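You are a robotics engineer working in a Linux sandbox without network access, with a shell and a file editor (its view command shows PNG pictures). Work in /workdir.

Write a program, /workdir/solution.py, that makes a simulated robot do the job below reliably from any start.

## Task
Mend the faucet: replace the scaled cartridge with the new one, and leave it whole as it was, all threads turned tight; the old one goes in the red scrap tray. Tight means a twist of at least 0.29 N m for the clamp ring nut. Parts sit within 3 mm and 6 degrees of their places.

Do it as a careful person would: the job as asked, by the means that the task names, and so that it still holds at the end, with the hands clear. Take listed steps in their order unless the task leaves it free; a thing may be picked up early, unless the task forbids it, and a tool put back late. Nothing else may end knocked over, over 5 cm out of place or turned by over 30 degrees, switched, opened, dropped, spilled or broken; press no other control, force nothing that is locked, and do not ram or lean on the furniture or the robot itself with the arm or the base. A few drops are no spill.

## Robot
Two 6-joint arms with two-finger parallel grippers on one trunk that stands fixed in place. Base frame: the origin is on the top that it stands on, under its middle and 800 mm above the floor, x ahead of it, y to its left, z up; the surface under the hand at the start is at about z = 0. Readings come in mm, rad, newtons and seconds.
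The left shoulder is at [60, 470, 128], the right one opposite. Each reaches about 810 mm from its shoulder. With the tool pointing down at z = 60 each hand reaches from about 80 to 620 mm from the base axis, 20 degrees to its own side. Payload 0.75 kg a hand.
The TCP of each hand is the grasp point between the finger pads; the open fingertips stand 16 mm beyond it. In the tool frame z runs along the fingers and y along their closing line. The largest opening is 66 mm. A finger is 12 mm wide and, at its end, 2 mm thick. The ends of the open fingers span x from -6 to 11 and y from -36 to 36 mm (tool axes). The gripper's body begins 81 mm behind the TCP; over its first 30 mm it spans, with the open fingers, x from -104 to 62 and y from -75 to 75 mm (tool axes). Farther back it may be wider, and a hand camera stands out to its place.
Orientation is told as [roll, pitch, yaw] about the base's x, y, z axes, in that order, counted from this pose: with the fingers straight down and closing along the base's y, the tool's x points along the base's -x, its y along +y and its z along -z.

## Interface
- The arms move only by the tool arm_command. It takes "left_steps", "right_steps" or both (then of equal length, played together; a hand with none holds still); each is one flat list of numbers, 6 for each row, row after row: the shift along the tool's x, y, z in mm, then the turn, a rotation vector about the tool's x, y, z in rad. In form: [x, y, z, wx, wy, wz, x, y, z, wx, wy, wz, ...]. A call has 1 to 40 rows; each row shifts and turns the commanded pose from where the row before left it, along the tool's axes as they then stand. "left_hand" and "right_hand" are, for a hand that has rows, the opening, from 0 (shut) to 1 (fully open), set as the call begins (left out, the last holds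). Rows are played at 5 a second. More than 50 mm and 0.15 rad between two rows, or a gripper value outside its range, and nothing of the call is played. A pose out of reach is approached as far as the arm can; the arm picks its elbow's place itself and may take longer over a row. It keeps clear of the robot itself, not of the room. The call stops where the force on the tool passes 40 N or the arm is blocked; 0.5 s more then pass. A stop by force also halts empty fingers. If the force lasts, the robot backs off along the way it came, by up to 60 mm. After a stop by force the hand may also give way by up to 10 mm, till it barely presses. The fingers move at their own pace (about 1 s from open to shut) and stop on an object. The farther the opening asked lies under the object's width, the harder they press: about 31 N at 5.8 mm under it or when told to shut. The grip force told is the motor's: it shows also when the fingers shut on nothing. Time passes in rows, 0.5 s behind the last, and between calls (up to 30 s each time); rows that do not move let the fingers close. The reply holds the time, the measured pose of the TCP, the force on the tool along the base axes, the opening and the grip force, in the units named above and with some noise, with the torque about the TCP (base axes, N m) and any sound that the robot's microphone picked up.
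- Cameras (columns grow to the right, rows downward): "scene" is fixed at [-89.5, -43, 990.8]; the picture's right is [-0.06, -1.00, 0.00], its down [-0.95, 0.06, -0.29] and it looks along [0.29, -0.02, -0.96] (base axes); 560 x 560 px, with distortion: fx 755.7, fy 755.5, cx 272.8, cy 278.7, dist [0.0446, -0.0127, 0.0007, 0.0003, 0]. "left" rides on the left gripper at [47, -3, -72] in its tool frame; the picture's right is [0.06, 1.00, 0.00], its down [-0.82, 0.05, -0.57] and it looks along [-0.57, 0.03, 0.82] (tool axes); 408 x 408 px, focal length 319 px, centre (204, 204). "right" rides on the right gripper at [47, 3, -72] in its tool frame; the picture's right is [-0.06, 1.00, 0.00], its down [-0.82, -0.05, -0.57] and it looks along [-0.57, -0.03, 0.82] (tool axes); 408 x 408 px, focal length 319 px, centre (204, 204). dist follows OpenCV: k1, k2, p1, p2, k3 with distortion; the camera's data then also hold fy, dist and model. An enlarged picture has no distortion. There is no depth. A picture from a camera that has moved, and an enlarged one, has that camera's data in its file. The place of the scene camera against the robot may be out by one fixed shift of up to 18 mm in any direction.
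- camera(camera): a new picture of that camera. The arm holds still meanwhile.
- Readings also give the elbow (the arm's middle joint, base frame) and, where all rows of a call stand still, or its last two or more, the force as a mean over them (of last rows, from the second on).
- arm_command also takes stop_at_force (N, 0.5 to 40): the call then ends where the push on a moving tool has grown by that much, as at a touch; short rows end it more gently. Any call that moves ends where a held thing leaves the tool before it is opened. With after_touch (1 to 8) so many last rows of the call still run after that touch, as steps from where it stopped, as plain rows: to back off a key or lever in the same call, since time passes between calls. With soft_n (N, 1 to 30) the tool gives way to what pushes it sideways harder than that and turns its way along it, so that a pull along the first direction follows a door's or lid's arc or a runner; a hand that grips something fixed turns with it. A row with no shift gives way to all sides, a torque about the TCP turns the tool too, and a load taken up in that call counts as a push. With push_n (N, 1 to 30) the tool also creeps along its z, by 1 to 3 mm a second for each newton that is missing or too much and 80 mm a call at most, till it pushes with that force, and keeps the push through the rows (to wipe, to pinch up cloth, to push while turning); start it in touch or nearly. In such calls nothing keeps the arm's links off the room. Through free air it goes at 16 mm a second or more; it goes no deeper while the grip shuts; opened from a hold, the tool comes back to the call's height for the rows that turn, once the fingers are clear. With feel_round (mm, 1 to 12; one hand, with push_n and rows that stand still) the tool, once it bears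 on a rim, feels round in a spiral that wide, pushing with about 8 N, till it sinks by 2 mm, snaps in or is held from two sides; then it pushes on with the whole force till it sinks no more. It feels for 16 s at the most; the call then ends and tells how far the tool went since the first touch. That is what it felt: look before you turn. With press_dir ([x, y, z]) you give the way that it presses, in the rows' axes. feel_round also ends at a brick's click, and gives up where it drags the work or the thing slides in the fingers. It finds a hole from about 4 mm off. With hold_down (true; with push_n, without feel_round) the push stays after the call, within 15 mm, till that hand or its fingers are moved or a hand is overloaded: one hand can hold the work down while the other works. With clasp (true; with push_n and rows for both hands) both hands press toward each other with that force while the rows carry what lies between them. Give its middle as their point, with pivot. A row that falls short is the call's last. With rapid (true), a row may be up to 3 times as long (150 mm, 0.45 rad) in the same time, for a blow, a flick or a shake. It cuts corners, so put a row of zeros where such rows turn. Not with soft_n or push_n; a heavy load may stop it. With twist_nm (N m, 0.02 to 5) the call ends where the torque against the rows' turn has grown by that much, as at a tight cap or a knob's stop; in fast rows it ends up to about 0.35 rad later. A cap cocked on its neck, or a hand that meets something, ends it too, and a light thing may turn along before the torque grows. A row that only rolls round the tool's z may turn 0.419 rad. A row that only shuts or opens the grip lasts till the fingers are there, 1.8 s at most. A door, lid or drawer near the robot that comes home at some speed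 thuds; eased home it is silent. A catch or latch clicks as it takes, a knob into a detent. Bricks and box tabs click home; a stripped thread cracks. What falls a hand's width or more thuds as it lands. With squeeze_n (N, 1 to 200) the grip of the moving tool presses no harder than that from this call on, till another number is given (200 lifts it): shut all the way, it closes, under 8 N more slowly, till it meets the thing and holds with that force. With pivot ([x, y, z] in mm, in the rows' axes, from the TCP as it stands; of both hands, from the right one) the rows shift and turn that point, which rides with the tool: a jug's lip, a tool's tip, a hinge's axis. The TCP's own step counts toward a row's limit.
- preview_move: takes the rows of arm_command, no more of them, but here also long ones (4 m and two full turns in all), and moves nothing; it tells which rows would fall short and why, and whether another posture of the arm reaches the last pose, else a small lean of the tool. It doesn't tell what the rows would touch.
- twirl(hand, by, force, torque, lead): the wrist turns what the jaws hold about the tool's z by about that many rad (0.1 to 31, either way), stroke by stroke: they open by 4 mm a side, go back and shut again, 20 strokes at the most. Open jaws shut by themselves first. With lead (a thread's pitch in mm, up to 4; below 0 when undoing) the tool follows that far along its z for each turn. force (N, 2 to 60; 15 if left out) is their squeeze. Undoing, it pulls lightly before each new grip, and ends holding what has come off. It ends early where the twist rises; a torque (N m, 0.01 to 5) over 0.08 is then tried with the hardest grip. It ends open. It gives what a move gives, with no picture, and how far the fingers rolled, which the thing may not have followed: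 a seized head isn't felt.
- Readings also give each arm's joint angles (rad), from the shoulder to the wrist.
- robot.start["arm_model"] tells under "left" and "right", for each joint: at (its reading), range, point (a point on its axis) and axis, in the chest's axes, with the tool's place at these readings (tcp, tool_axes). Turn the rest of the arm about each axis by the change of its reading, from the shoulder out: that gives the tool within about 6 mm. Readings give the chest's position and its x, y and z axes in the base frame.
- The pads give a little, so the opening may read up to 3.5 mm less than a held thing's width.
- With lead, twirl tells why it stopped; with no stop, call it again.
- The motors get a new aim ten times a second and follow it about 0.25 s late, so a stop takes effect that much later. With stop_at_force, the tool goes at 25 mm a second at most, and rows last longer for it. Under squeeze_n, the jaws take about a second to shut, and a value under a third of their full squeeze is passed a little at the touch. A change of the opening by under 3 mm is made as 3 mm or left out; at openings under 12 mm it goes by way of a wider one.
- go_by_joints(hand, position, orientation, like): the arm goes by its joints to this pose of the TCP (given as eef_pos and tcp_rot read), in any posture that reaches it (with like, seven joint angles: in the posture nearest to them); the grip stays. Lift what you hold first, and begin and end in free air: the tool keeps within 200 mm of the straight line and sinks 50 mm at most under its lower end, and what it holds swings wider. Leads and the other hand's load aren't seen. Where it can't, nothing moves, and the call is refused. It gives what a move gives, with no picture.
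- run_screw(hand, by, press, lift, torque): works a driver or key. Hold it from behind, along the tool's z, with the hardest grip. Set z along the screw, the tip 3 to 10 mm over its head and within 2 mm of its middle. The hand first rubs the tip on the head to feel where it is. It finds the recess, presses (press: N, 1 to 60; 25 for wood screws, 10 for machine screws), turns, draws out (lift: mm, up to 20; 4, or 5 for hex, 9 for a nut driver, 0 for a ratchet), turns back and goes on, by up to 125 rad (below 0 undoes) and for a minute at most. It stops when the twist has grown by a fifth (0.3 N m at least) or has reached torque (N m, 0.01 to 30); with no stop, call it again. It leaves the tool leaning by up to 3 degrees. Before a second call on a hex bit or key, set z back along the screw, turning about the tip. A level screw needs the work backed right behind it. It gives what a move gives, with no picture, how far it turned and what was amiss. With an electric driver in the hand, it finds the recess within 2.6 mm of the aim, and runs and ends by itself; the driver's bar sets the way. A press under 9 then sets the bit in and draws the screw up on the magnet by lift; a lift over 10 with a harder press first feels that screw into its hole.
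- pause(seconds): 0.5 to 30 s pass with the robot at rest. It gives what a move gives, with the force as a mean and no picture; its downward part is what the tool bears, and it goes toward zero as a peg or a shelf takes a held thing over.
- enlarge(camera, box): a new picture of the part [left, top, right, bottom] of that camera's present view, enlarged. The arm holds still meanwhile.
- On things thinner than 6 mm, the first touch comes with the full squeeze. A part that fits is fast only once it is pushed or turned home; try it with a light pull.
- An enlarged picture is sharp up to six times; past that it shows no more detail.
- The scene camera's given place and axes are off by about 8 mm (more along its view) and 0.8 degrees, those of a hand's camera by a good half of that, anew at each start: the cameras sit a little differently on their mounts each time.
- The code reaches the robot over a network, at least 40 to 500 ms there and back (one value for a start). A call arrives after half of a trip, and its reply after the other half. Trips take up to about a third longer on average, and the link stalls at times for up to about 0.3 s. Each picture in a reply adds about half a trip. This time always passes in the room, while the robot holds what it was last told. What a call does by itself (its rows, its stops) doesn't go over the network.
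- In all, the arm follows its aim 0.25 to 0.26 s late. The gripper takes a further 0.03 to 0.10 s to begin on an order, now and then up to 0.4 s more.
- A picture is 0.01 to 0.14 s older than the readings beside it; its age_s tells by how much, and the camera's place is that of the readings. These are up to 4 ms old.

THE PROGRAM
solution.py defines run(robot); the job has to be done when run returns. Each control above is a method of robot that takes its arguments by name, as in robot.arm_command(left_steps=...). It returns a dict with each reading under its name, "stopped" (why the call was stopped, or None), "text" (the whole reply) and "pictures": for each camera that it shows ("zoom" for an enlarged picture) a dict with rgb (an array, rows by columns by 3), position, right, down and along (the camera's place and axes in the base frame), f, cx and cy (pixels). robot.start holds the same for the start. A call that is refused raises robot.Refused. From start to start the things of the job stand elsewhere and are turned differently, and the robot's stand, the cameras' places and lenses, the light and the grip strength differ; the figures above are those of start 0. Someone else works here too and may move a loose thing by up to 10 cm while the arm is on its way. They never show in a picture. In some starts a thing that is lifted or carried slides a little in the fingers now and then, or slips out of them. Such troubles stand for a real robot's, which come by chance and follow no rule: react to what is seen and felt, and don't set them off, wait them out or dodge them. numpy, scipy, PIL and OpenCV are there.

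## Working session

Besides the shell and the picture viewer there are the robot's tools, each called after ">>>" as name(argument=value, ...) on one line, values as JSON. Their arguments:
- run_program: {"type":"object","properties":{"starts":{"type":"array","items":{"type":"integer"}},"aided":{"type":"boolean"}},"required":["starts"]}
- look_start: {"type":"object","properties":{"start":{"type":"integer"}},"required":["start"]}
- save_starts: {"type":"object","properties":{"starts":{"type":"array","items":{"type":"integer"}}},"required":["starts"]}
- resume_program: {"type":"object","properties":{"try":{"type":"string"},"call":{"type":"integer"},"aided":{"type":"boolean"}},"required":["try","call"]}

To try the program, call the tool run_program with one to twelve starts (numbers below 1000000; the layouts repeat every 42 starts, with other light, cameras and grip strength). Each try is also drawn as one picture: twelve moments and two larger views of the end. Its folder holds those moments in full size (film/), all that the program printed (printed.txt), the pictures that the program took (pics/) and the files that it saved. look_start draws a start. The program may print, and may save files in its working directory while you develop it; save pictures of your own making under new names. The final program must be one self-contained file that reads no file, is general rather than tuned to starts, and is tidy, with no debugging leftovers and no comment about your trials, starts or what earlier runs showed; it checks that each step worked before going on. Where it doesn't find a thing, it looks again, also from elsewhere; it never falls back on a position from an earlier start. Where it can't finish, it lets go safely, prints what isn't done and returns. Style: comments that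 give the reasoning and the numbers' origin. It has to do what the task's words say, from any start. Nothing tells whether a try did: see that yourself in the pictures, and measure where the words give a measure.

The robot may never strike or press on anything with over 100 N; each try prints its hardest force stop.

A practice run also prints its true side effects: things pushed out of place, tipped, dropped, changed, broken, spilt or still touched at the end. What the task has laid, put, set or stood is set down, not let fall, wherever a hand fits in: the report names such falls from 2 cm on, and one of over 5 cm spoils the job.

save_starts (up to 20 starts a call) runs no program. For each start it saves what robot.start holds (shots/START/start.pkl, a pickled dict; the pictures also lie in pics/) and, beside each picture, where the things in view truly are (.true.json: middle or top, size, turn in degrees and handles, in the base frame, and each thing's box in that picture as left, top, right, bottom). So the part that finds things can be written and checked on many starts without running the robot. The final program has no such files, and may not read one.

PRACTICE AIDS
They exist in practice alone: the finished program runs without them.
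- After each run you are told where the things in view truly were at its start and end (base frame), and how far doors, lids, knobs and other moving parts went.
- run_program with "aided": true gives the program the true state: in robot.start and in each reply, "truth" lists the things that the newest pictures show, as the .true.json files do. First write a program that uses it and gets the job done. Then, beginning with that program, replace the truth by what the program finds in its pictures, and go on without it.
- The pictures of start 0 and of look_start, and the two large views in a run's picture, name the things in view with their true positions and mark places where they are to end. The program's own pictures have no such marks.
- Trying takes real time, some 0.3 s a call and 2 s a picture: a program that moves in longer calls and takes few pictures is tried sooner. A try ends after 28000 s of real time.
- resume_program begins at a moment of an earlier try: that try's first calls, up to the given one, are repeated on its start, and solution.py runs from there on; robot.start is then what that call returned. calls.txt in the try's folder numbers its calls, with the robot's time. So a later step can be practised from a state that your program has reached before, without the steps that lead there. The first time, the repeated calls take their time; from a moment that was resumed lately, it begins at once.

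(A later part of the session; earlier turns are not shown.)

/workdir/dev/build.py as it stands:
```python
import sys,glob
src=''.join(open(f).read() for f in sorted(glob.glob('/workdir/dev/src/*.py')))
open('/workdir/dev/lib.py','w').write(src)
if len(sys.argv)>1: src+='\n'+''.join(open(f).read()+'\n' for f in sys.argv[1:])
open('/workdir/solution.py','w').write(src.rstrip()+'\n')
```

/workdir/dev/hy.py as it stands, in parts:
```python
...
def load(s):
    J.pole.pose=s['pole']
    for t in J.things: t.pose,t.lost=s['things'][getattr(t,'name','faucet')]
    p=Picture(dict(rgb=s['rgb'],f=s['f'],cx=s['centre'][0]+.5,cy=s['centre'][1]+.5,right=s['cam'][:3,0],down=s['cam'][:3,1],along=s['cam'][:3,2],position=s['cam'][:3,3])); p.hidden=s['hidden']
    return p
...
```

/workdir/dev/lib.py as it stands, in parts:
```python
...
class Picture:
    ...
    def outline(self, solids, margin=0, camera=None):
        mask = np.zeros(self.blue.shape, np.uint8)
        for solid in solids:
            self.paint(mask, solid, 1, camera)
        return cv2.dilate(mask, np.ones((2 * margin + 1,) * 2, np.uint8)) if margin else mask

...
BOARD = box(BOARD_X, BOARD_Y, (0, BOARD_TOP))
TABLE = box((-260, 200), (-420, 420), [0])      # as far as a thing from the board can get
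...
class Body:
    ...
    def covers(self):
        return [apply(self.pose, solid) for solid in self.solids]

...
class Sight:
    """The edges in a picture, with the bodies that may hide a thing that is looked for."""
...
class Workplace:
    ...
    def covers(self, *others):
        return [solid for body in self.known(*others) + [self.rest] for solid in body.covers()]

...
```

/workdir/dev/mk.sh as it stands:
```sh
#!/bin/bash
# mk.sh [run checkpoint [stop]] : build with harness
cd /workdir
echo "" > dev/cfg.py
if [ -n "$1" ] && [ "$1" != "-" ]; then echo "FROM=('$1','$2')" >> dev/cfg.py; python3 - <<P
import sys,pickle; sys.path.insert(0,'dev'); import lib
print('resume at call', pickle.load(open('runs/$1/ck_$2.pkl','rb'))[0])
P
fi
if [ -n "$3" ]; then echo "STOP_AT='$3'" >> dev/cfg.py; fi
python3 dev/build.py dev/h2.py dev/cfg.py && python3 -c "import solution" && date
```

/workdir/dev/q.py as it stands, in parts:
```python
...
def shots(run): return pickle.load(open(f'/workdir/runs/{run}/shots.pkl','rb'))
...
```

>>> run_program(starts=[3034,3039,3040,3041,3042,3043,3044,3045,3046,3047,3048,3052])

```text
start 3034: the program ran to its end; ended at 778 s after 429 calls; force stops 0; side effects: none; picture: runs/041_start3034/film.png
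truly, at the start (base frame, mm): new cartridge middle [249.0, 144.0, 46.0], turned 105.0 degrees; dome cover middle [200.0, 50.0, 102.0], turned -90.0 degrees; faucet handle middle [200.0, 16.0, 136.0], turned -90.0 degrees; scrap top [300.0, -180.0, 13.0], turned -90.0 degrees; faucet body middle [200.0, 22.0, 52.0], turned -90.0 degrees; faucet leaflet middle [483.0, 40.0, 133.0], turned -90.0 degrees; red scrap tray middle [300.0, -180.0, 23.0], turned -90.0 degrees; blue work board middle [240.0, 40.0, 13.0], turned -90.0 degrees; measuring jug middle [470.0, 370.0, 73.0], turned 140.0 degrees; new toilet roll middle [510.0, -270.0, 57.0], turned 0.0 degrees; glass cleaner spray middle [500.0, 515.0, 135.0], turned 0.0 degrees
truly, at the end (base frame, mm): dome cover middle [200.0, 51.0, 102.0], turned -90.0 degrees; faucet handle middle [200.0, 17.0, 136.0], turned -90.0 degrees; scaled cartridge middle [301.0, -178.0, 50.0], turned -89.0 degrees; scrap top [300.0, -179.0, 13.0], turned -90.0 degrees; mug middle [300.0, 570.0, 48.0], turned 0.0 degrees; cleaning check card middle [230.0, -440.0, 0.0], turned -88.0 degrees; check stamp middle [400.0, -360.0, 35.0], turned -90.0 degrees; measuring jug middle [470.0, 370.0, 73.0], turned 140.0 degrees; glass cleaner spray middle [500.0, 515.0, 135.0], turned 0.0 degrees; ink pad middle [414.0, -525.0, 7.0], turned 0.0 degrees; bathroom cleaner spray middle [460.0, 635.0, 135.0], turned 0.0 degrees; red scrap tray middle [300.0, -179.0, 23.0], turned -90.0 degrees; ink pad lid middle [485.0, -525.0, 2.0], turned to 180.0 degrees (shut 0.0, open 180.0); new toilet roll middle [510.0, -270.0, 57.0], turned 0.0 degrees; sponge middle [270.0, 770.0, 16.0]
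truly, parts that move: ink pad lid turns from 0 (shut) to 180 (open) degrees: 180 at the start, 180 to 180 on the way, 180 at the end
The nut is tight: 0.45 N m after 3.1 turns.
The faucet is mended.

start 3039: the program ran to its end; ended at 814 s after 421 calls; force stops 0; side effects: none; picture: runs/041_start3039/film.png
truly, at the start (base frame, mm): new cartridge middle [164.0, 332.0, 46.0], turned -38.0 degrees; dome cover middle [250.0, 100.0, 102.0], turned -90.0 degrees; faucet handle middle [250.0, 66.0, 136.0], turned -90.0 degrees; scrap top [350.0, -130.0, 13.0], turned -90.0 degrees; cleaning check card middle [280.0, -390.0, 0.0], turned -88.0 degrees; ink pad middle [464.0, -475.0, 7.0], turned 0.0 degrees; check stamp middle [450.0, -310.0, 35.0], turned -90.0 degrees; night light middle [625.0, -410.0, 163.0], turned -90.0 degrees; measuring jug middle [520.0, 420.0, 73.0], turned 140.0 degrees; faucet body middle [250.0, 72.0, 52.0], turned -90.0 degrees; ink pad lid middle [535.0, -475.0, 2.0], turned to 180.0 degrees (shut 0.0, open 180.0); blue work board middle [290.0, 90.0, 13.0], turned -90.0 degrees; faucet leaflet middle [533.0, 90.0, 133.0], turned -90.0 degrees; mug middle [350.0, 620.0, 48.0], turned 0.0 degrees; glass cleaner spray middle [550.0, 565.0, 135.0], turned 0.0 degrees; new toilet roll middle [560.0, -220.0, 57.0], turned 0.0 degrees
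truly, at the end (base frame, mm): dome cover middle [250.0, 100.0, 102.0], turned -90.0 degrees; faucet handle middle [250.0, 67.0, 136.0], turned -90.0 degrees; scaled cartridge middle [353.0, -129.0, 50.0], turned -90.0 degrees; scrap top [350.0, -130.0, 13.0], turned -90.0 degrees; cleaning check card middle [280.0, -390.0, 0.0], turned -88.0 degrees; glass cleaner spray trigger middle [513.0, 565.0, 225.0], turned to -0.0 degrees (shut 0.0, open 20.0); mug middle [350.0, 620.0, 48.0], turned 0.0 degrees; check stamp middle [450.0, -310.0, 35.0], turned -90.0 degrees; ink pad middle [464.0, -475.0, 7.0], turned 0.0 degrees; measuring jug middle [520.0, 420.0, 73.0], turned 140.0 degrees; glass cleaner spray middle [550.0, 565.0, 135.0], turned 0.0 degrees; night light middle [625.0, -410.0, 163.0], turned -90.0 degrees; ink pad lid middle [535.0, -475.0, 2.0], turned to 180.0 degrees (shut 0.0, open 180.0); bathroom cleaner spray middle [510.0, 685.0, 135.0], turned 0.0 degrees; red scrap tray middle [350.0, -130.0, 23.0], turned -90.0 degrees; new toilet roll middle [560.0, -220.0, 57.0], turned 0.0 degrees
truly, parts that move: ink pad lid turns from 0 (shut) to 180 (open) degrees: 180 at the start, 180 to 180 on the way, 180 at the end; glass cleaner spray trigger turns from 0 (shut) to 20 (open) degrees: -0 at the start, -0 to -0 on the way, -0 at the end; bathroom cleaner spray trigger turns from 0 (shut) to 20 (open) degrees: -0 at the start, -0 to -0 on the way, -0 at the end
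The nut is tight: 0.41 N m after 3.1 turns.
The faucet is mended.

start 3040: the program ran to its end; ended at 834 s after 446 calls; force stops 0; side effects: none; picture: runs/041_start3040/film.png
truly, at the start (base frame, mm): new cartridge middle [209.0, 204.0, 46.0], turned -93.0 degrees; dome cover middle [250.0, 0.0, 102.0], turned -90.0 degrees; faucet handle middle [250.0, -34.0, 136.0], turned -90.0 degrees; scrap top [350.0, -230.0, 13.0], turned -90.0 degrees; faucet body middle [250.0, -28.0, 52.0], turned -90.0 degrees; blue work board middle [290.0, -10.0, 13.0], turned -90.0 degrees; faucet leaflet middle [533.0, -10.0, 133.0], turned -90.0 degrees; red scrap tray middle [350.0, -230.0, 23.0], turned -90.0 degrees; measuring jug middle [520.0, 320.0, 73.0], turned 140.0 degrees; new toilet roll middle [560.0, -320.0, 57.0], turned 0.0 degrees; check stamp middle [450.0, -410.0, 35.0], turned -90.0 degrees
truly, at the end (base frame, mm): clamp ring nut middle [250.0, 0.0, 98.0], turned -80.0 degrees; dome cover middle [250.0, 0.0, 102.0], turned -90.0 degrees; faucet handle middle [250.0, -33.0, 136.0], turned -90.0 degrees; scaled cartridge middle [351.0, -229.0, 50.0], turned -90.0 degrees; scrap top [350.0, -229.0, 13.0], turned -90.0 degrees; mug middle [350.0, 520.0, 48.0], turned 0.0 degrees; cleaning check card middle [280.0, -490.0, 0.0], turned -88.0 degrees; check stamp middle [450.0, -410.0, 35.0], turned -90.0 degrees; red scrap tray middle [350.0, -229.0, 23.0], turned -90.0 degrees; measuring jug middle [520.0, 320.0, 73.0], turned 140.0 degrees; ink pad middle [464.0, -575.0, 7.0], turned 0.0 degrees; new toilet roll middle [560.0, -320.0, 57.0], turned 0.0 degrees
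truly, parts that move: ink pad lid turns from 0 (shut) to 180 (open) degrees: 180 at the start, 180 to 180 on the way, 180 at the end
The nut is tight: 0.43 N m after 3.1 turns.
The faucet is mended.

start 3041: the program ran to its end; ended at 865 s after 424 calls; force stops 0; side effects: none; picture: runs/041_start3041/film.png
truly, at the start (base frame, mm): new cartridge middle [226.0, 199.0, 46.0], turned -9.0 degrees; dome cover middle [250.0, 100.0, 102.0], turned -90.0 degrees; faucet handle middle [250.0, 66.0, 136.0], turned -90.0 degrees; scrap top [350.0, -130.0, 13.0], turned -90.0 degrees; faucet body middle [250.0, 72.0, 52.0], turned -90.0 degrees; red scrap tray middle [350.0, -130.0, 23.0], turned -90.0 degrees; blue work board middle [290.0, 90.0, 13.0], turned -90.0 degrees; faucet leaflet middle [533.0, 90.0, 133.0], turned -90.0 degrees; measuring jug middle [520.0, 420.0, 73.0], turned 140.0 degrees; new toilet roll middle [560.0, -220.0, 57.0], turned 0.0 degrees; cleaning check card middle [280.0, -390.0, 0.0], turned -88.0 degrees
truly, at the end (base frame, mm): dome cover middle [250.0, 100.0, 102.0], turned -91.0 degrees; faucet handle middle [250.0, 66.0, 136.0], turned -90.0 degrees; scaled cartridge middle [353.0, -128.0, 50.0], turned -92.0 degrees; scrap top [350.0, -130.0, 13.0], turned -90.0 degrees; cleaning check card middle [280.0, -390.0, 0.0], turned -88.0 degrees; check stamp middle [450.0, -310.0, 35.0], turned -90.0 degrees; measuring jug middle [520.0, 420.0, 73.0], turned 140.0 degrees; ink pad middle [464.0, -475.0, 7.0], turned 0.0 degrees; ink pad lid middle [535.0, -475.0, 2.0], turned to 180.0 degrees (shut 0.0, open 180.0); red scrap tray middle [350.0, -130.0, 23.0], turned -90.0 degrees; new toilet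 roll middle [560.0, -220.0, 57.0], turned 0.0 degrees; faucet body middle [250.0, 71.0, 52.0], turned -90.0 degrees
truly, parts that move: ink pad lid turns from 0 (shut) to 180 (open) degrees: 180 at the start, 180 to 180 on the way, 180 at the end; glass cleaner spray trigger turns from 0 (shut) to 20 (open) degrees: -0 at the start, -0 to -0 on the way, -0 at the end; bathroom cleaner spray trigger turns from 0 (shut) to 20 (open) degrees: -0 at the start, -0 to -0 on the way, -0 at the end
The nut is tight: 0.55 N m after 3.1 turns.
The faucet is mended.

start 3042: the program ran to its end; ended at 802 s after 426 calls; force stops 0; side effects: none; picture: runs/041_start3042/film.png
truly, at the start (base frame, mm): new cartridge middle [241.0, 197.0, 46.0], turned 58.0 degrees; dome cover middle [200.0, 50.0, 102.0], turned -90.0 degrees; faucet handle middle [200.0, 16.0, 136.0], turned -90.0 degrees; scrap top [300.0, -180.0, 13.0], turned -90.0 degrees; faucet body middle [200.0, 22.0, 52.0], turned -90.0 degrees; measuring jug middle [470.0, 370.0, 73.0], turned 140.0 degrees; red scrap tray middle [300.0, -180.0, 23.0], turned -90.0 degrees; blue work board middle [240.0, 40.0, 13.0], turned -90.0 degrees; faucet leaflet middle [483.0, 40.0, 133.0], turned -90.0 degrees; glass cleaner spray middle [500.0, 515.0, 135.0], turned 0.0 degrees; new toilet roll middle [510.0, -270.0, 57.0], turned 0.0 degrees; check stamp middle [400.0, -360.0, 35.0], turned -90.0 degrees
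truly, at the end (base frame, mm): dome cover middle [200.0, 51.0, 102.0], turned -91.0 degrees; faucet handle middle [200.0, 17.0, 136.0], turned -90.0 degrees; scaled cartridge middle [303.0, -178.0, 50.0], turned -90.0 degrees; scrap top [300.0, -179.0, 13.0], turned -90.0 degrees; cleaning check card middle [230.0, -440.0, 0.0], turned -88.0 degrees; check stamp middle [400.0, -360.0, 35.0], turned -90.0 degrees; measuring jug middle [470.0, 370.0, 73.0], turned 140.0 degrees; ink pad middle [414.0, -525.0, 7.0], turned 0.0 degrees; night light middle [575.0, -460.0, 163.0], turned -90.0 degrees; red scrap tray middle [300.0, -179.0, 23.0], turned -90.0 degrees; ink pad lid middle [485.0, -525.0, 2.0], turned to 180.0 degrees (shut 0.0, open 180.0); new toilet roll middle [510.0, -270.0, 57.0], turned 0.0 degrees
truly, parts that move: ink pad lid turns from 0 (shut) to 180 (open) degrees: 180 at the start, 180 to 180 on the way, 180 at the end
The nut is tight: 0.48 N m after 3.1 turns.
The faucet is mended.

start 3043: the program ran to its end; ended at 1231 s after 504 calls; force stops 0; side effects: none; picture: runs/041_start3043/film.png
truly, at the start (base frame, mm): new cartridge middle [128.0, 292.0, 46.0], turned -95.0 degrees; dome cover middle [200.0, 50.0, 102.0], turned -90.0 degrees; faucet handle middle [200.0, 16.0, 136.0], turned -90.0 degrees; scrap top [300.0, -180.0, 13.0], turned -90.0 degrees; faucet body middle [200.0, 22.0, 52.0], turned -90.0 degrees; red scrap tray middle [300.0, -180.0, 23.0], turned -90.0 degrees; blue work board middle [240.0, 40.0, 13.0], turned -90.0 degrees; faucet leaflet middle [483.0, 40.0, 133.0], turned -90.0 degrees; measuring jug middle [470.0, 370.0, 73.0], turned 140.0 degrees; glass cleaner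 spray trigger middle [463.0, 515.0, 225.0], turned to -0.0 degrees (shut 0.0, open 20.0); new toilet roll middle [510.0, -270.0, 57.0], turned 0.0 degrees; check stamp middle [400.0, -360.0, 35.0], turned -90.0 degrees; glass cleaner spray middle [500.0, 515.0, 135.0], turned 0.0 degrees; tissue box middle [500.0, -20.0, 646.0], turned -90.0 degrees; box of nitrile gloves middle [500.0, 250.0, 643.0], turned -90.0 degrees; mug middle [300.0, 570.0, 48.0], turned 0.0 degrees
truly, at the end (base frame, mm): dome cover middle [200.0, 50.0, 102.0], turned -91.0 degrees; faucet handle middle [200.0, 17.0, 136.0], turned -90.0 degrees; scaled cartridge middle [303.0, -180.0, 50.0], turned -91.0 degrees; scrap top [300.0, -179.0, 13.0], turned -90.0 degrees; glass cleaner spray trigger middle [463.0, 515.0, 225.0], turned to -0.0 degrees (shut 0.0, open 20.0); bathroom cleaner spray trigger middle [423.0, 635.0, 225.0], turned to -0.0 degrees (shut 0.0, open 20.0); mug middle [300.0, 570.0, 48.0], turned 0.0 degrees; cleaning check card middle [230.0, -440.0, 0.0], turned -88.0 degrees; check stamp middle [400.0, -360.0, 35.0], turned -90.0 degrees; measuring jug middle [470.0, 370.0, 73.0], turned 140.0 degrees; glass cleaner spray middle [500.0, 515.0, 135.0], turned 0.0 degrees; ink pad middle [414.0, -525.0, 7.0], turned 0.0 degrees; bathroom cleaner spray middle [460.0, 635.0, 135.0], turned 0.0 degrees; red scrap tray middle [300.0, -179.0, 23.0], turned -90.0 degrees; ink pad lid middle [485.0, -525.0, 2.0], turned to 180.0 degrees (shut 0.0, open 180.0); new toilet roll middle [510.0, -270.0, 57.0], turned 0.0 degrees
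truly, parts that move: glass cleaner spray trigger turns from 0 (shut) to 20 (open) degrees: -0 at the start, -0 to -0 on the way, -0 at the end; bathroom cleaner spray trigger turns from 0 (shut) to 20 (open) degrees: -0 at the start, -0 to -0 on the way, -0 at the end; wall soap dispenser push pad slides from 0 (shut) to 12 (open) mm: -0 at the start, -0 to -0 on the way, -0 at the end; ink pad lid turns from 0 (shut) to 180 (open) degrees: 180 at the start, 180 to 180 on the way, 180 at the end
The nut is tight: 0.39 N m after 3.1 turns.
The faucet is mended.

start 3044: the program ran to its end; ended at 989 s after 489 calls; force stops 0; side effects: none; picture: runs/041_start3044/film.png
truly, at the start (base frame, mm): new cartridge middle [181.0, 283.0, 46.0], turned 33.0 degrees; dome cover middle [250.0, 50.0, 102.0], turned -90.0 degrees; faucet handle middle [250.0, 16.0, 136.0], turned -90.0 degrees; scrap top [350.0, -180.0, 13.0], turned -90.0 degrees; faucet body middle [250.0, 22.0, 52.0], turned -90.0 degrees; blue work board middle [290.0, 40.0, 13.0], turned -90.0 degrees; red scrap tray middle [350.0, -180.0, 23.0], turned -90.0 degrees; faucet leaflet middle [533.0, 40.0, 133.0], turned -90.0 degrees; measuring jug middle [520.0, 370.0, 73.0], turned 140.0 degrees; glass cleaner spray trigger middle [513.0, 515.0, 225.0], turned to -0.0 degrees (shut 0.0, open 20.0); new toilet roll middle [560.0, -270.0, 57.0], turned 0.0 degrees
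truly, at the end (base frame, mm): dome cover middle [250.0, 50.0, 102.0], turned -90.0 degrees; faucet handle middle [250.0, 17.0, 136.0], turned -90.0 degrees; scaled cartridge middle [351.0, -184.0, 50.0], turned -89.0 degrees; scrap top [350.0, -180.0, 13.0], turned -90.0 degrees; glass cleaner spray trigger middle [513.0, 515.0, 225.0], turned to -0.0 degrees (shut 0.0, open 20.0); cleaning check card middle [280.0, -440.0, 0.0], turned -88.0 degrees; mug middle [350.0, 570.0, 48.0], turned 0.0 degrees; bathroom cleaner spray trigger middle [473.0, 635.0, 225.0], turned to -0.0 degrees (shut 0.0, open 20.0); check stamp middle [450.0, -360.0, 35.0], turned -90.0 degrees; measuring jug middle [520.0, 370.0, 73.0], turned 140.0 degrees; ink pad middle [464.0, -525.0, 7.0], turned 0.0 degrees; glass cleaner spray middle [550.0, 515.0, 135.0], turned 0.0 degrees; red scrap tray middle [350.0, -180.0, 23.0], turned -90.0 degrees; bathroom cleaner spray middle [510.0, 635.0, 135.0], turned 0.0 degrees; ink pad lid middle [535.0, -525.0, 2.0], turned to 180.0 degrees (shut 0.0, open 180.0); new toilet roll middle [560.0, -270.0, 57.0], turned 0.0 degrees
truly, parts that move: glass cleaner spray trigger turns from 0 (shut) to 20 (open) degrees: -0 at the start, -0 to -0 on the way, -0 at the end; bathroom cleaner spray trigger turns from 0 (shut) to 20 (open) degrees: -0 at the start, -0 to -0 on the way, -0 at the end; wall soap dispenser push pad slides from 0 (shut) to 12 (open) mm: -0 at the start, -0 to -0 on the way, -0 at the end; call reset key slides from 0 (shut) to 3 (open) mm: -0 at the start, -0 to -0 on the way, -0 at the end; ink pad lid turns from 0 (shut) to 180 (open) degrees: 180 at the start, 180 to 180 on the way, 180 at the end; second drawer unit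 drawer slides from 0 (shut) to 535 (open) mm: 0 at the start, 0 to 0 on the way, 0 at the end
While trying to take off the clamp ring nut: the clamp ring nut slipped out of the fingers.
While trying to put on the clamp ring nut: the fingers did not close on the clamp ring nut.
The nut is tight: 0.42 N m after 3.1 turns.
The faucet is mended.

start 3045: the program ran to its end; ended at 853 s after 436 calls; force stops 0; side effects: none; picture: runs/041_start3045/film.png
truly, at the start (base frame, mm): new cartridge middle [286.0, 33.0, 46.0], turned -102.0 degrees; dome cover middle [200.0, 50.0, 102.0], turned -90.0 degrees; faucet handle middle [200.0, 16.0, 136.0], turned -90.0 degrees; scrap top [300.0, -180.0, 13.0], turned -90.0 degrees; red scrap tray middle [300.0, -180.0, 23.0], turned -90.0 degrees; faucet leaflet middle [485.0, 42.0, 133.0], turned -90.0 degrees; new toilet roll middle [510.0, -270.0, 57.0], turned 0.0 degrees; faucet body middle [200.0, 22.0, 52.0], turned -90.0 degrees; check stamp middle [400.0, -360.0, 35.0], turned -90.0 degrees; blue work board middle [240.0, 40.0, 13.0], turned -90.0 degrees; measuring jug middle [470.0, 370.0, 73.0], turned 140.0 degrees; cleaning check card middle [230.0, -440.0, 0.0], turned -88.0 degrees
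truly, at the end (base frame, mm): dome cover middle [200.0, 51.0, 102.0], turned -90.0 degrees; faucet handle middle [200.0, 17.0, 136.0], turned -90.0 degrees; scaled cartridge middle [301.0, -176.0, 50.0], turned -89.0 degrees; scrap top [300.0, -179.0, 13.0], turned -90.0 degrees; cleaning check card middle [230.0, -440.0, 0.0], turned -88.0 degrees; check stamp middle [400.0, -360.0, 35.0], turned -90.0 degrees; measuring jug middle [470.0, 370.0, 73.0], turned 140.0 degrees; ink pad middle [414.0, -525.0, 7.0], turned 0.0 degrees; ink pad lid middle [485.0, -525.0, 2.0], turned to 180.0 degrees (shut 0.0, open 180.0); new toilet roll middle [510.0, -270.0, 57.0], turned 0.0 degrees; red scrap tray middle [300.0, -179.0, 23.0], turned -90.0 degrees
truly, parts that move: ink pad lid turns from 0 (shut) to 180 (open) degrees: 180 at the start, 180 to 180 on the way, 180 at the end
The nut is tight: 0.40 N m after 3.1 turns.
The faucet is mended.

start 3046: the program ran to its end; ended at 1041 s after 467 calls; force stops 0; side effects: none; picture: runs/041_start3046/film.png
truly, at the start (base frame, mm): new cartridge middle [171.0, 255.0, 46.0], turned 135.0 degrees; dome cover middle [200.0, 50.0, 102.0], turned -90.0 degrees; faucet handle middle [200.0, 16.0, 136.0], turned -90.0 degrees; scrap top [300.0, -180.0, 13.0], turned -90.0 degrees; faucet body middle [200.0, 22.0, 52.0], turned -90.0 degrees; red scrap tray middle [300.0, -180.0, 23.0], turned -90.0 degrees; faucet leaflet middle [483.0, 40.0, 133.0], turned -90.0 degrees; blue work board middle [240.0, 40.0, 13.0], turned -90.0 degrees; measuring jug middle [470.0, 370.0, 73.0], turned 140.0 degrees; new toilet roll middle [510.0, -270.0, 57.0], turned 0.0 degrees; glass cleaner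 spray trigger middle [463.0, 515.0, 225.0], turned to -0.0 degrees (shut 0.0, open 20.0); glass cleaner spray middle [500.0, 515.0, 135.0], turned 0.0 degrees
truly, at the end (base frame, mm): dome cover middle [200.0, 50.0, 102.0], turned -91.0 degrees; faucet handle middle [200.0, 16.0, 136.0], turned -91.0 degrees; scaled cartridge middle [301.0, -178.0, 50.0], turned -90.0 degrees; scrap top [300.0, -180.0, 13.0], turned -90.0 degrees; glass cleaner spray trigger middle [463.0, 515.0, 225.0], turned to -0.0 degrees (shut 0.0, open 20.0); cleaning check card middle [230.0, -440.0, 0.0], turned -88.0 degrees; mug middle [300.0, 570.0, 48.0], turned 0.0 degrees; check stamp middle [400.0, -360.0, 35.0], turned -90.0 degrees; measuring jug middle [470.0, 370.0, 73.0], turned 140.0 degrees; glass cleaner spray middle [500.0, 515.0, 135.0], turned 0.0 degrees; ink pad middle [414.0, -525.0, 7.0], turned 0.0 degrees; bathroom cleaner spray middle [460.0, 635.0, 135.0], turned 0.0 degrees; red scrap tray middle [300.0, -180.0, 23.0], turned -90.0 degrees; ink pad lid middle [485.0, -525.0, 2.0], turned to 180.0 degrees (shut 0.0, open 180.0); new toilet roll middle [510.0, -270.0, 57.0], turned 0.0 degrees; sponge middle [270.0, 770.0, 16.0]
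truly, parts that move: glass cleaner spray trigger turns from 0 (shut) to 20 (open) degrees: -0 at the start, -0 to -0 on the way, -0 at the end; ink pad lid turns from 0 (shut) to 180 (open) degrees: 180 at the start, 180 to 180 on the way, 180 at the end
While trying to put the scaled cartridge in the tray: the scaled cartridge slipped out of the fingers.
The nut is tight: 0.45 N m after 3.1 turns.
The faucet is mended.

start 3047: the program ran to its end; ended at 833 s after 432 calls; force stops 0; side effects: none; picture: runs/041_start3047/film.png
truly, at the start (base frame, mm): new cartridge middle [273.0, 184.0, 46.0], turned 77.0 degrees; dome cover middle [200.0, 0.0, 102.0], turned -90.0 degrees; faucet handle middle [200.0, -34.0, 136.0], turned -90.0 degrees; scrap top [300.0, -230.0, 13.0], turned -90.0 degrees; red scrap tray middle [300.0, -230.0, 23.0], turned -90.0 degrees; faucet leaflet middle [483.0, -10.0, 133.0], turned -90.0 degrees; faucet body middle [200.0, -28.0, 52.0], turned -90.0 degrees; blue work board middle [240.0, -10.0, 13.0], turned -90.0 degrees; measuring jug middle [470.0, 320.0, 73.0], turned 140.0 degrees; new toilet roll middle [510.0, -320.0, 57.0], turned 0.0 degrees; check stamp middle [400.0, -410.0, 35.0], turned -90.0 degrees; glass cleaner spray middle [500.0, 465.0, 135.0], turned 0.0 degrees
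truly, at the end (base frame, mm): clamp ring nut middle [200.0, 1.0, 98.0], turned -65.0 degrees; dome cover middle [200.0, 1.0, 102.0], turned -90.0 degrees; faucet handle middle [200.0, -33.0, 136.0], turned -90.0 degrees; scaled cartridge middle [300.0, -228.0, 50.0], turned -90.0 degrees; scrap top [300.0, -229.0, 13.0], turned -90.0 degrees; mug middle [300.0, 520.0, 48.0], turned 0.0 degrees; cleaning check card middle [230.0, -490.0, 0.0], turned -88.0 degrees; check stamp middle [400.0, -410.0, 35.0], turned -90.0 degrees; glass cleaner spray middle [500.0, 465.0, 135.0], turned 0.0 degrees; bathroom cleaner spray middle [460.0, 585.0, 135.0], turned 0.0 degrees; measuring jug middle [470.0, 320.0, 73.0], turned 140.0 degrees; red scrap tray middle [300.0, -229.0, 23.0], turned -90.0 degrees; ink pad middle [414.0, -575.0, 7.0], turned 0.0 degrees; new toilet roll middle [510.0, -320.0, 57.0], turned 0.0 degrees
truly, parts that move: ink pad lid turns from 0 (shut) to 180 (open) degrees: 180 at the start, 180 to 180 on the way, 180 at the end
The nut is tight: 0.44 N m after 3.0 turns.
The faucet is mended.

start 3048: the program ran to its end; ended at 962 s after 452 calls; force stops 0; side effects: none; picture: runs/041_start3048/film.png
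truly, at the start (base frame, mm): new cartridge middle [119.0, 191.0, 46.0], turned -18.0 degrees; dome cover middle [200.0, 50.0, 102.0], turned -90.0 degrees; faucet handle middle [200.0, 16.0, 136.0], turned -90.0 degrees; scrap top [300.0, -180.0, 13.0], turned -90.0 degrees; faucet body middle [200.0, 22.0, 52.0], turned -90.0 degrees; red scrap tray middle [300.0, -180.0, 23.0], turned -90.0 degrees; blue work board middle [240.0, 40.0, 13.0], turned -90.0 degrees; faucet leaflet middle [483.0, 40.0, 133.0], turned -90.0 degrees; measuring jug middle [470.0, 370.0, 73.0], turned 140.0 degrees; new toilet roll middle [510.0, -270.0, 57.0], turned 0.0 degrees; check stamp middle [400.0, -360.0, 35.0], turned -90.0 degrees; glass cleaner spray middle [500.0, 515.0, 135.0], turned 0.0 degrees
truly, at the end (base frame, mm): dome cover middle [200.0, 50.0, 102.0], turned -90.0 degrees; faucet handle middle [200.0, 17.0, 136.0], turned -90.0 degrees; scaled cartridge middle [302.0, -177.0, 50.0], turned -90.0 degrees; scrap top [300.0, -179.0, 13.0], turned -90.0 degrees; cleaning check card middle [230.0, -440.0, 0.0], turned -88.0 degrees; check stamp middle [400.0, -360.0, 35.0], turned -90.0 degrees; measuring jug middle [470.0, 370.0, 73.0], turned 140.0 degrees; ink pad middle [414.0, -525.0, 7.0], turned 0.0 degrees; red scrap tray middle [300.0, -179.0, 23.0], turned -90.0 degrees; new toilet roll middle [510.0, -270.0, 57.0], turned 0.0 degrees; ink pad lid middle [485.0, -525.0, 2.0], turned to 180.0 degrees (shut 0.0, open 180.0)
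truly, parts that move: ink pad lid turns from 0 (shut) to 180 (open) degrees: 180 at the start, 180 to 180 on the way, 180 at the end
The nut is tight: 0.40 N m after 3.1 turns.
The faucet is mended.

start 3052: the program ran to its end; ended at 947 s after 488 calls; force stops 0; side effects: none; picture: runs/041_start3052/film.png
truly, at the start (base frame, mm): new cartridge middle [60.0, 51.0, 18.0], turned 71.0 degrees; dome cover middle [200.0, 0.0, 102.0], turned -90.0 degrees; faucet handle middle [200.0, -34.0, 136.0], turned -90.0 degrees; scrap top [300.0, -230.0, 13.0], turned -90.0 degrees; faucet body middle [200.0, -28.0, 52.0], turned -90.0 degrees; blue work board middle [240.0, -10.0, 13.0], turned -90.0 degrees; faucet leaflet middle [483.0, -10.0, 133.0], turned -90.0 degrees; red scrap tray middle [300.0, -230.0, 23.0], turned -90.0 degrees; new toilet roll middle [510.0, -320.0, 57.0], turned 0.0 degrees; check stamp middle [400.0, -410.0, 35.0], turned -90.0 degrees; measuring jug middle [470.0, 320.0, 73.0], turned 140.0 degrees; cleaning check card middle [230.0, -490.0, 0.0], turned -88.0 degrees; night light middle [575.0, -510.0, 163.0], turned -90.0 degrees
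truly, at the end (base frame, mm): clamp ring nut middle [200.0, 0.0, 98.0], turned -66.0 degrees; dome cover middle [200.0, 0.0, 102.0], turned -90.0 degrees; faucet handle middle [200.0, -33.0, 136.0], turned -91.0 degrees; scaled cartridge middle [302.0, -227.0, 50.0], turned -90.0 degrees; scrap top [300.0, -229.0, 13.0], turned -90.0 degrees; check stamp middle [400.0, -410.0, 35.0], turned -90.0 degrees; cleaning check card middle [230.0, -490.0, 0.0], turned -88.0 degrees; measuring jug middle [470.0, 320.0, 73.0], turned 140.0 degrees; red scrap tray middle [300.0, -229.0, 23.0], turned -90.0 degrees; night light middle [575.0, -510.0, 163.0], turned -90.0 degrees; ink pad middle [414.0, -575.0, 7.0], turned 0.0 degrees; new toilet roll middle [510.0, -320.0, 57.0], turned 0.0 degrees; ink pad lid middle [485.0, -575.0, 2.0], turned to 180.0 degrees (shut 0.0, open 180.0)
truly, parts that move: ink pad lid turns from 0 (shut) to 180 (open) degrees: 180 at the start, 180 to 180 on the way, 180 at the end
The nut is tight: 0.40 N m after 3.1 turns.
The faucet is mended.
```

View /workdir/runs/041_start3044/film.png

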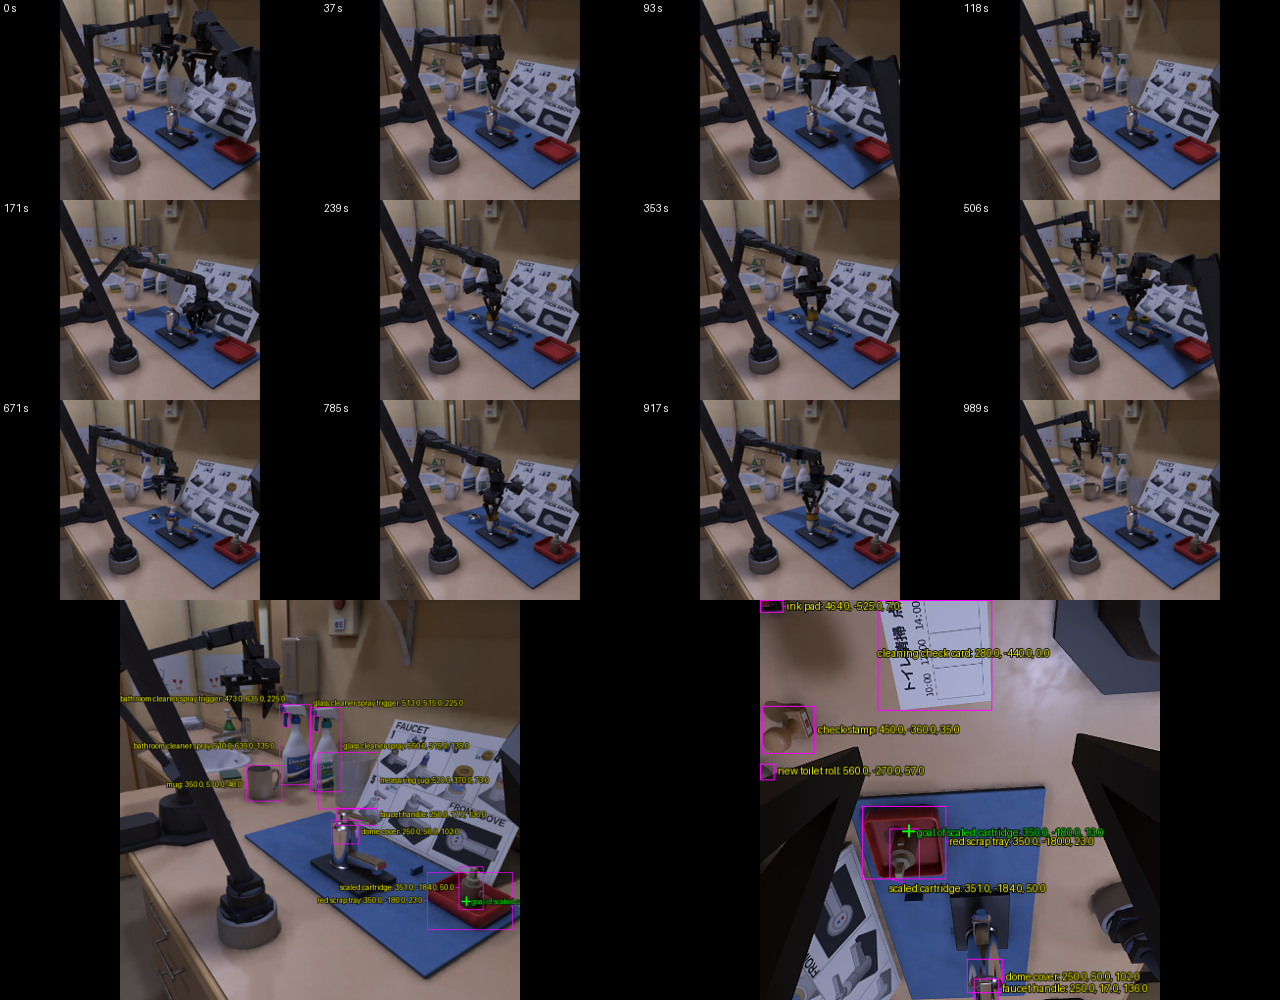

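```bash
cd /workdir; cp solution.py dev/solution_041.py; for r in 3043 3044; do echo $r; awk '{d=$2-p; if (d>12) printf "%s:%.0fs(%s) ", $1, d, substr($4,1,3); p=$2} END{print ""}' runs/041_start$r/calls.txt; grep -n camera runs/041_start$r/calls.txt | awk -F: '{printf "%s ", $1} END{print ""}'; grep go_by runs/041_start$r/calls.txt | awk '{printf "%s ", $1} END{print ""}'; done; ls runs/041_start3043/pics | grep png | tr '\n' ' '
```

```text
3043
48:14s(arm) 55:13s(arm) 70:15s(arm) 79:15s(arm) 91:16s(arm) 100:15s(arm) 120:13s(arm) 503:20s(arm) 
3 5 7 9 11 14 17 19 23 25 27 29 32 35 37 40 41 43 45 47 50 52 54 59 61 63 65 67 69 72 74 76 78 82 84 86 88 90 93 95 97 99 103 105 107 109 111 113 115 117 119 121 133 145 147 157 168 170 229 239 243 257 260 263 273 277 285 302 309 329 429 436 463 472 491 494 496 498 500 502 
1 2 21 39 57 80 101 241 259 275 493 504 
3044
50:12s(arm) 176:14s(arm) 183:14s(arm) 
3 5 7 9 11 14 17 19 23 25 27 29 32 35 37 40 41 43 45 47 49 51 61 72 74 87 98 100 168 170 172 175 178 180 182 184 191 202 206 216 218 227 231 238 261 275 277 279 282 284 286 288 290 292 294 296 298 300 306 326 423 429 457 464 486 489 
1 2 21 39 165 204 229 273 281 488 
000_left.png 000_right.png 000_scene.png 004_scene.png 007_left.png 009_left.png 012_left.png 015_left.png 019_left.png 023_left.png 026_left.png 032_right.png 034_right.png 037_right.png 040_right.png 044_right.png 048_right.png 051_right.png 055_scene.png 056_scene.png 059_right.png 061_right.png 064_right.png 068_right.png 071_right.png 073_right.png 079_left.png 082_left.png 084_left.png 086_left.png 089_left.png 091_left.png 095_left.png 097_left.png 099_left.png 102_left.png 107_right.png 109_right.png 112_right.png 114_right.png 116_right.png 120_right.png 122_right.png 124_right.png 127_right.png 132_left.png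 134_left.png 136_left.png 138_left.png 141_left.png 143_left.png 145_left.png 147_left.png 150_left.png 152_left.png 165_left.png 178_left.png 180_left.png 190_left.png 202_left.png 204_left.png 268_left.png 278_left.png 283_right.png 297_right.png 301_scene.png 304_right.png 314_right.png 318_left.png 327_left.png 344_left.png 352_left.png 372_left.png 476_left.png 484_left.png 511_left.png 521_left.png 540_left.png 543_scene.png 545_right.png 547_right.png 549_right.png 551_right.png 
```

```bash
cd /workdir; export OMP_NUM_THREADS=1; bash dev/mk.sh - - lay_aside_handle; python3 - <<'E'
import cv2, numpy as np
p='runs/041_start3043/pics/'
a=[cv2.resize(cv2.imread(p+n),(400,400),interpolation=cv2.INTER_AREA) for n in ('056_scene.png','138_left.png','147_left.png')]
cv2.imwrite('dev/a.png',np.hstack(a))
E
```

```text
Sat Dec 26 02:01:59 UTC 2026
```

>>> run_program(starts=[3043], aided=true)

```text
start 3043: the program ran to its end; ended at 466 s after 127 calls; force stops 0; side effects: none; picture: runs/042_start3043/film.png
truly, at the start (base frame, mm): new cartridge middle [128.0, 292.0, 46.0], turned -95.0 degrees; dome cover middle [200.0, 50.0, 102.0], turned -90.0 degrees; faucet handle middle [200.0, 16.0, 136.0], turned -90.0 degrees; scrap top [300.0, -180.0, 13.0], turned -90.0 degrees; faucet body middle [200.0, 22.0, 52.0], turned -90.0 degrees; red scrap tray middle [300.0, -180.0, 23.0], turned -90.0 degrees; blue work board middle [240.0, 40.0, 13.0], turned -90.0 degrees; faucet leaflet middle [483.0, 40.0, 133.0], turned -90.0 degrees; measuring jug middle [470.0, 370.0, 73.0], turned 140.0 degrees; glass cleaner spray trigger middle [463.0, 515.0, 225.0], turned to -0.0 degrees (shut 0.0, open 20.0); new toilet roll middle [510.0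, -270.0, 57.0], turned 0.0 degrees; check stamp middle [400.0, -360.0, 35.0], turned -90.0 degrees; glass cleaner spray middle [500.0, 515.0, 135.0], turned 0.0 degrees; tissue box middle [500.0, -20.0, 646.0], turned -90.0 degrees; box of nitrile gloves middle [500.0, 250.0, 643.0], turned -90.0 degrees; mug middle [300.0, 570.0, 48.0], turned 0.0 degrees
truly, at the end (base frame, mm): new cartridge middle [128.0, 292.0, 46.0], turned -95.0 degrees; dome cover middle [200.0, 50.0, 102.0], turned -90.0 degrees; faucet handle middle [200.0, 16.0, 136.0], turned -90.0 degrees; scrap top [300.0, -180.0, 13.0], turned -90.0 degrees; faucet body middle [200.0, 22.0, 52.0], turned -90.0 degrees; blue work board middle [240.0, 40.0, 13.0], turned -90.0 degrees; cleaning check card middle [230.0, -440.0, 0.0], turned -88.0 degrees; check stamp middle [400.0, -360.0, 35.0], turned -90.0 degrees; ink pad middle [414.0, -525.0, 7.0], turned 0.0 degrees; measuring jug middle [470.0, 370.0, 73.0], turned 140.0 degrees; mug middle [300.0, 570.0, 48.0], turned 0.0 degrees; red scrap tray middle [300.0, -180.0, 23.0], turned -90.0 degrees; ink pad lid middle [485.0, -525.0, 2.0], turned to 180.0 degrees (shut 0.0, open 180.0); new toilet roll middle [510.0, -270.0, 57.0], turned 0.0 degrees; faucet leaflet middle [483.0, 40.0, 133.0], turned -90.0 degrees; glass cleaner spray trigger middle [463.0, 515.0, 225.0], turned to -0.0 degrees (shut 0.0, open 20.0)
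truly, parts that move: glass cleaner spray trigger turns from 0 (shut) to 20 (open) degrees: -0 at the start, -0 to -0 on the way, -0 at the end; bathroom cleaner spray trigger turns from 0 (shut) to 20 (open) degrees: -0 at the start, -0 to -0 on the way, -0 at the end; wall soap dispenser push pad slides from 0 (shut) to 12 (open) mm: -0 at the start, -0 to -0 on the way, -0 at the end; ink pad lid turns from 0 (shut) to 180 (open) degrees: 180 at the start, 180 to 180 on the way, 180 at the end
```

View /workdir/dev/a.png

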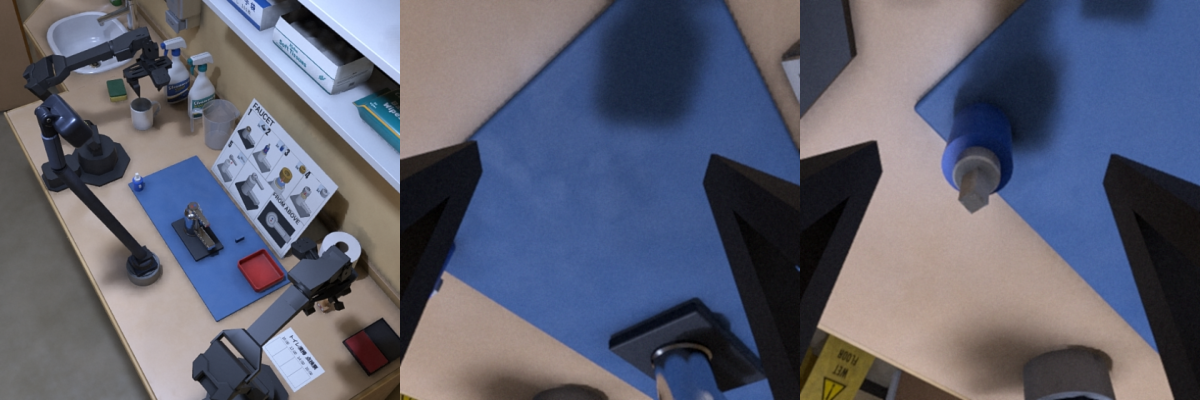

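```bash
cd /workdir; grep -v follow runs/042_start3043/trace.txt | cut -c1-170; cd dev; cat > sp.py <<'E'
from hy import *
S=pickle.load(open('/workdir/runs/042_start3043/shots.pkl','rb')); ims=[]
for s in S:
    if s['tag']!='spot': continue
    p=load(s); self=J; picture=p
    known = self.covers() + self.clutter.covers() + self.pole.covers()
    unknown = picture.outline([TABLE]) > picture.outline(known, 3)
    rim = cv2.morphologyEx(picture.outline([BOARD]), cv2.MORPH_GRADIENT, np.ones((13, 13), np.uint8))
    edges = Sight(picture, []).lines.max(0) ** 2 * (unknown > rim)
    im=s['rgb'].astype(float); im[~(unknown>rim)]*=0.4; im[p.hidden>0,0]=120; im[edges>0.3]=(255,255,0)
    ims.append(cv2.resize(im.astype(np.uint8),(400,400),interpolation=cv2.INTER_AREA))
cv2.imwrite('a.png',np.hstack(ims[:3])[...,::-1])
E
python3 sp.py
```

```text
   0     0 == set_up
  19    59 calib left misfit 0.017 [286, 180, 138, 129, 113, 181, 211] off [  14.   12.   -7. -107.  -22.    3.] mount [-0.7  0.4  6.1] bench [214.5  55.4  -1.5] b1 t0 to
  37   123 calib right misfit 0.039 [263, 163, 149, 75, 110, 209, 221] off [-11.   4.  -2.  36. -17. -50.] mount [-10.    3.9   8.1] bench [202.4  53.4  -2.2] b1 t0 told 
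  37   123 == find_spare
  40   134 confirm scrap tray True q0.41 [  99.4 -233.6    9. ] b0 t0 | true c[ 100. -230.   23.] b0 t0 (mine c[  99.4 -233.6   23. ])
  41   134 spot [[-50.0, -384.0], [-188.0, -383.0]]
  49   161 identify new cartridge 4 near [ -49.7 -384.2   30. ] q0.00 w0 6s None 
  56   199 identify new cartridge 3 near [-187.9 -383.4   30. ] q0.00 w0 4s None 
  61   222 spot []
  63   228 spot [[-140.0, 84.0], [-72.0, 22.0]]
  71   249 identify new cartridge 4 near [-139.5   83.9   30. ] q0.14 w-55 6s [-105.3  102.9   73.1] b80 t162 | true c[-72. 242.  46.] b-5 t0 (mine c[-95.4 105.1  37.7])
  80   283 identify new cartridge 4 near [-71.8  21.6  30. ] q0.12 w-56 6s [-18.7  40.3  73.9] b-126 t165 | true c[-72. 242.  46.] b-5 t0 (mine c[-27.1  37.6  38.1])
  84   305 spot [[133.0, -157.0], [114.0, -202.0]]
  92   329 identify new cartridge 4 near [ 133.  -157.2   30. ] q0.10 w-80 6s [ 170.7 -164.9   33.4] b18 t101 | true c[-72. 242.  46.] b-5 t0 (mine c[ 170.  -200.9   25.8
 101   364 identify new cartridge 4 near [ 113.6 -201.9   30. ] q0.00 w0 7s None 
 105   386 spot [[70.0, 229.0], [130.0, 161.0]]
 111   402 identify new cartridge 3 near [ 70.4 229.1  30. ] q0.14 w-32 5s [123.9 260.4  73.9] b-38 t147 | true c[-72. 242.  46.] b-5 t0 (mine c[130.9 280.8  44.1])
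 117   426 identify new cartridge 3 near [129.8 161.   30. ] q0.00 w0 5s None 
 119   438 spot [[-79.0, 230.0], [-66.0, 144.0]]
 127   466 identify new cartridge 4 near [-79.2 229.9  30. ] q0.44 w343 7s [-74.  243.8  10.9] b-4 t0 | true c[-72. 242.  46.] b-5 t0 (mine c[-74.  242.   47.7])
 127   466 == lay_aside_handle
 127   466 cpu 69
```

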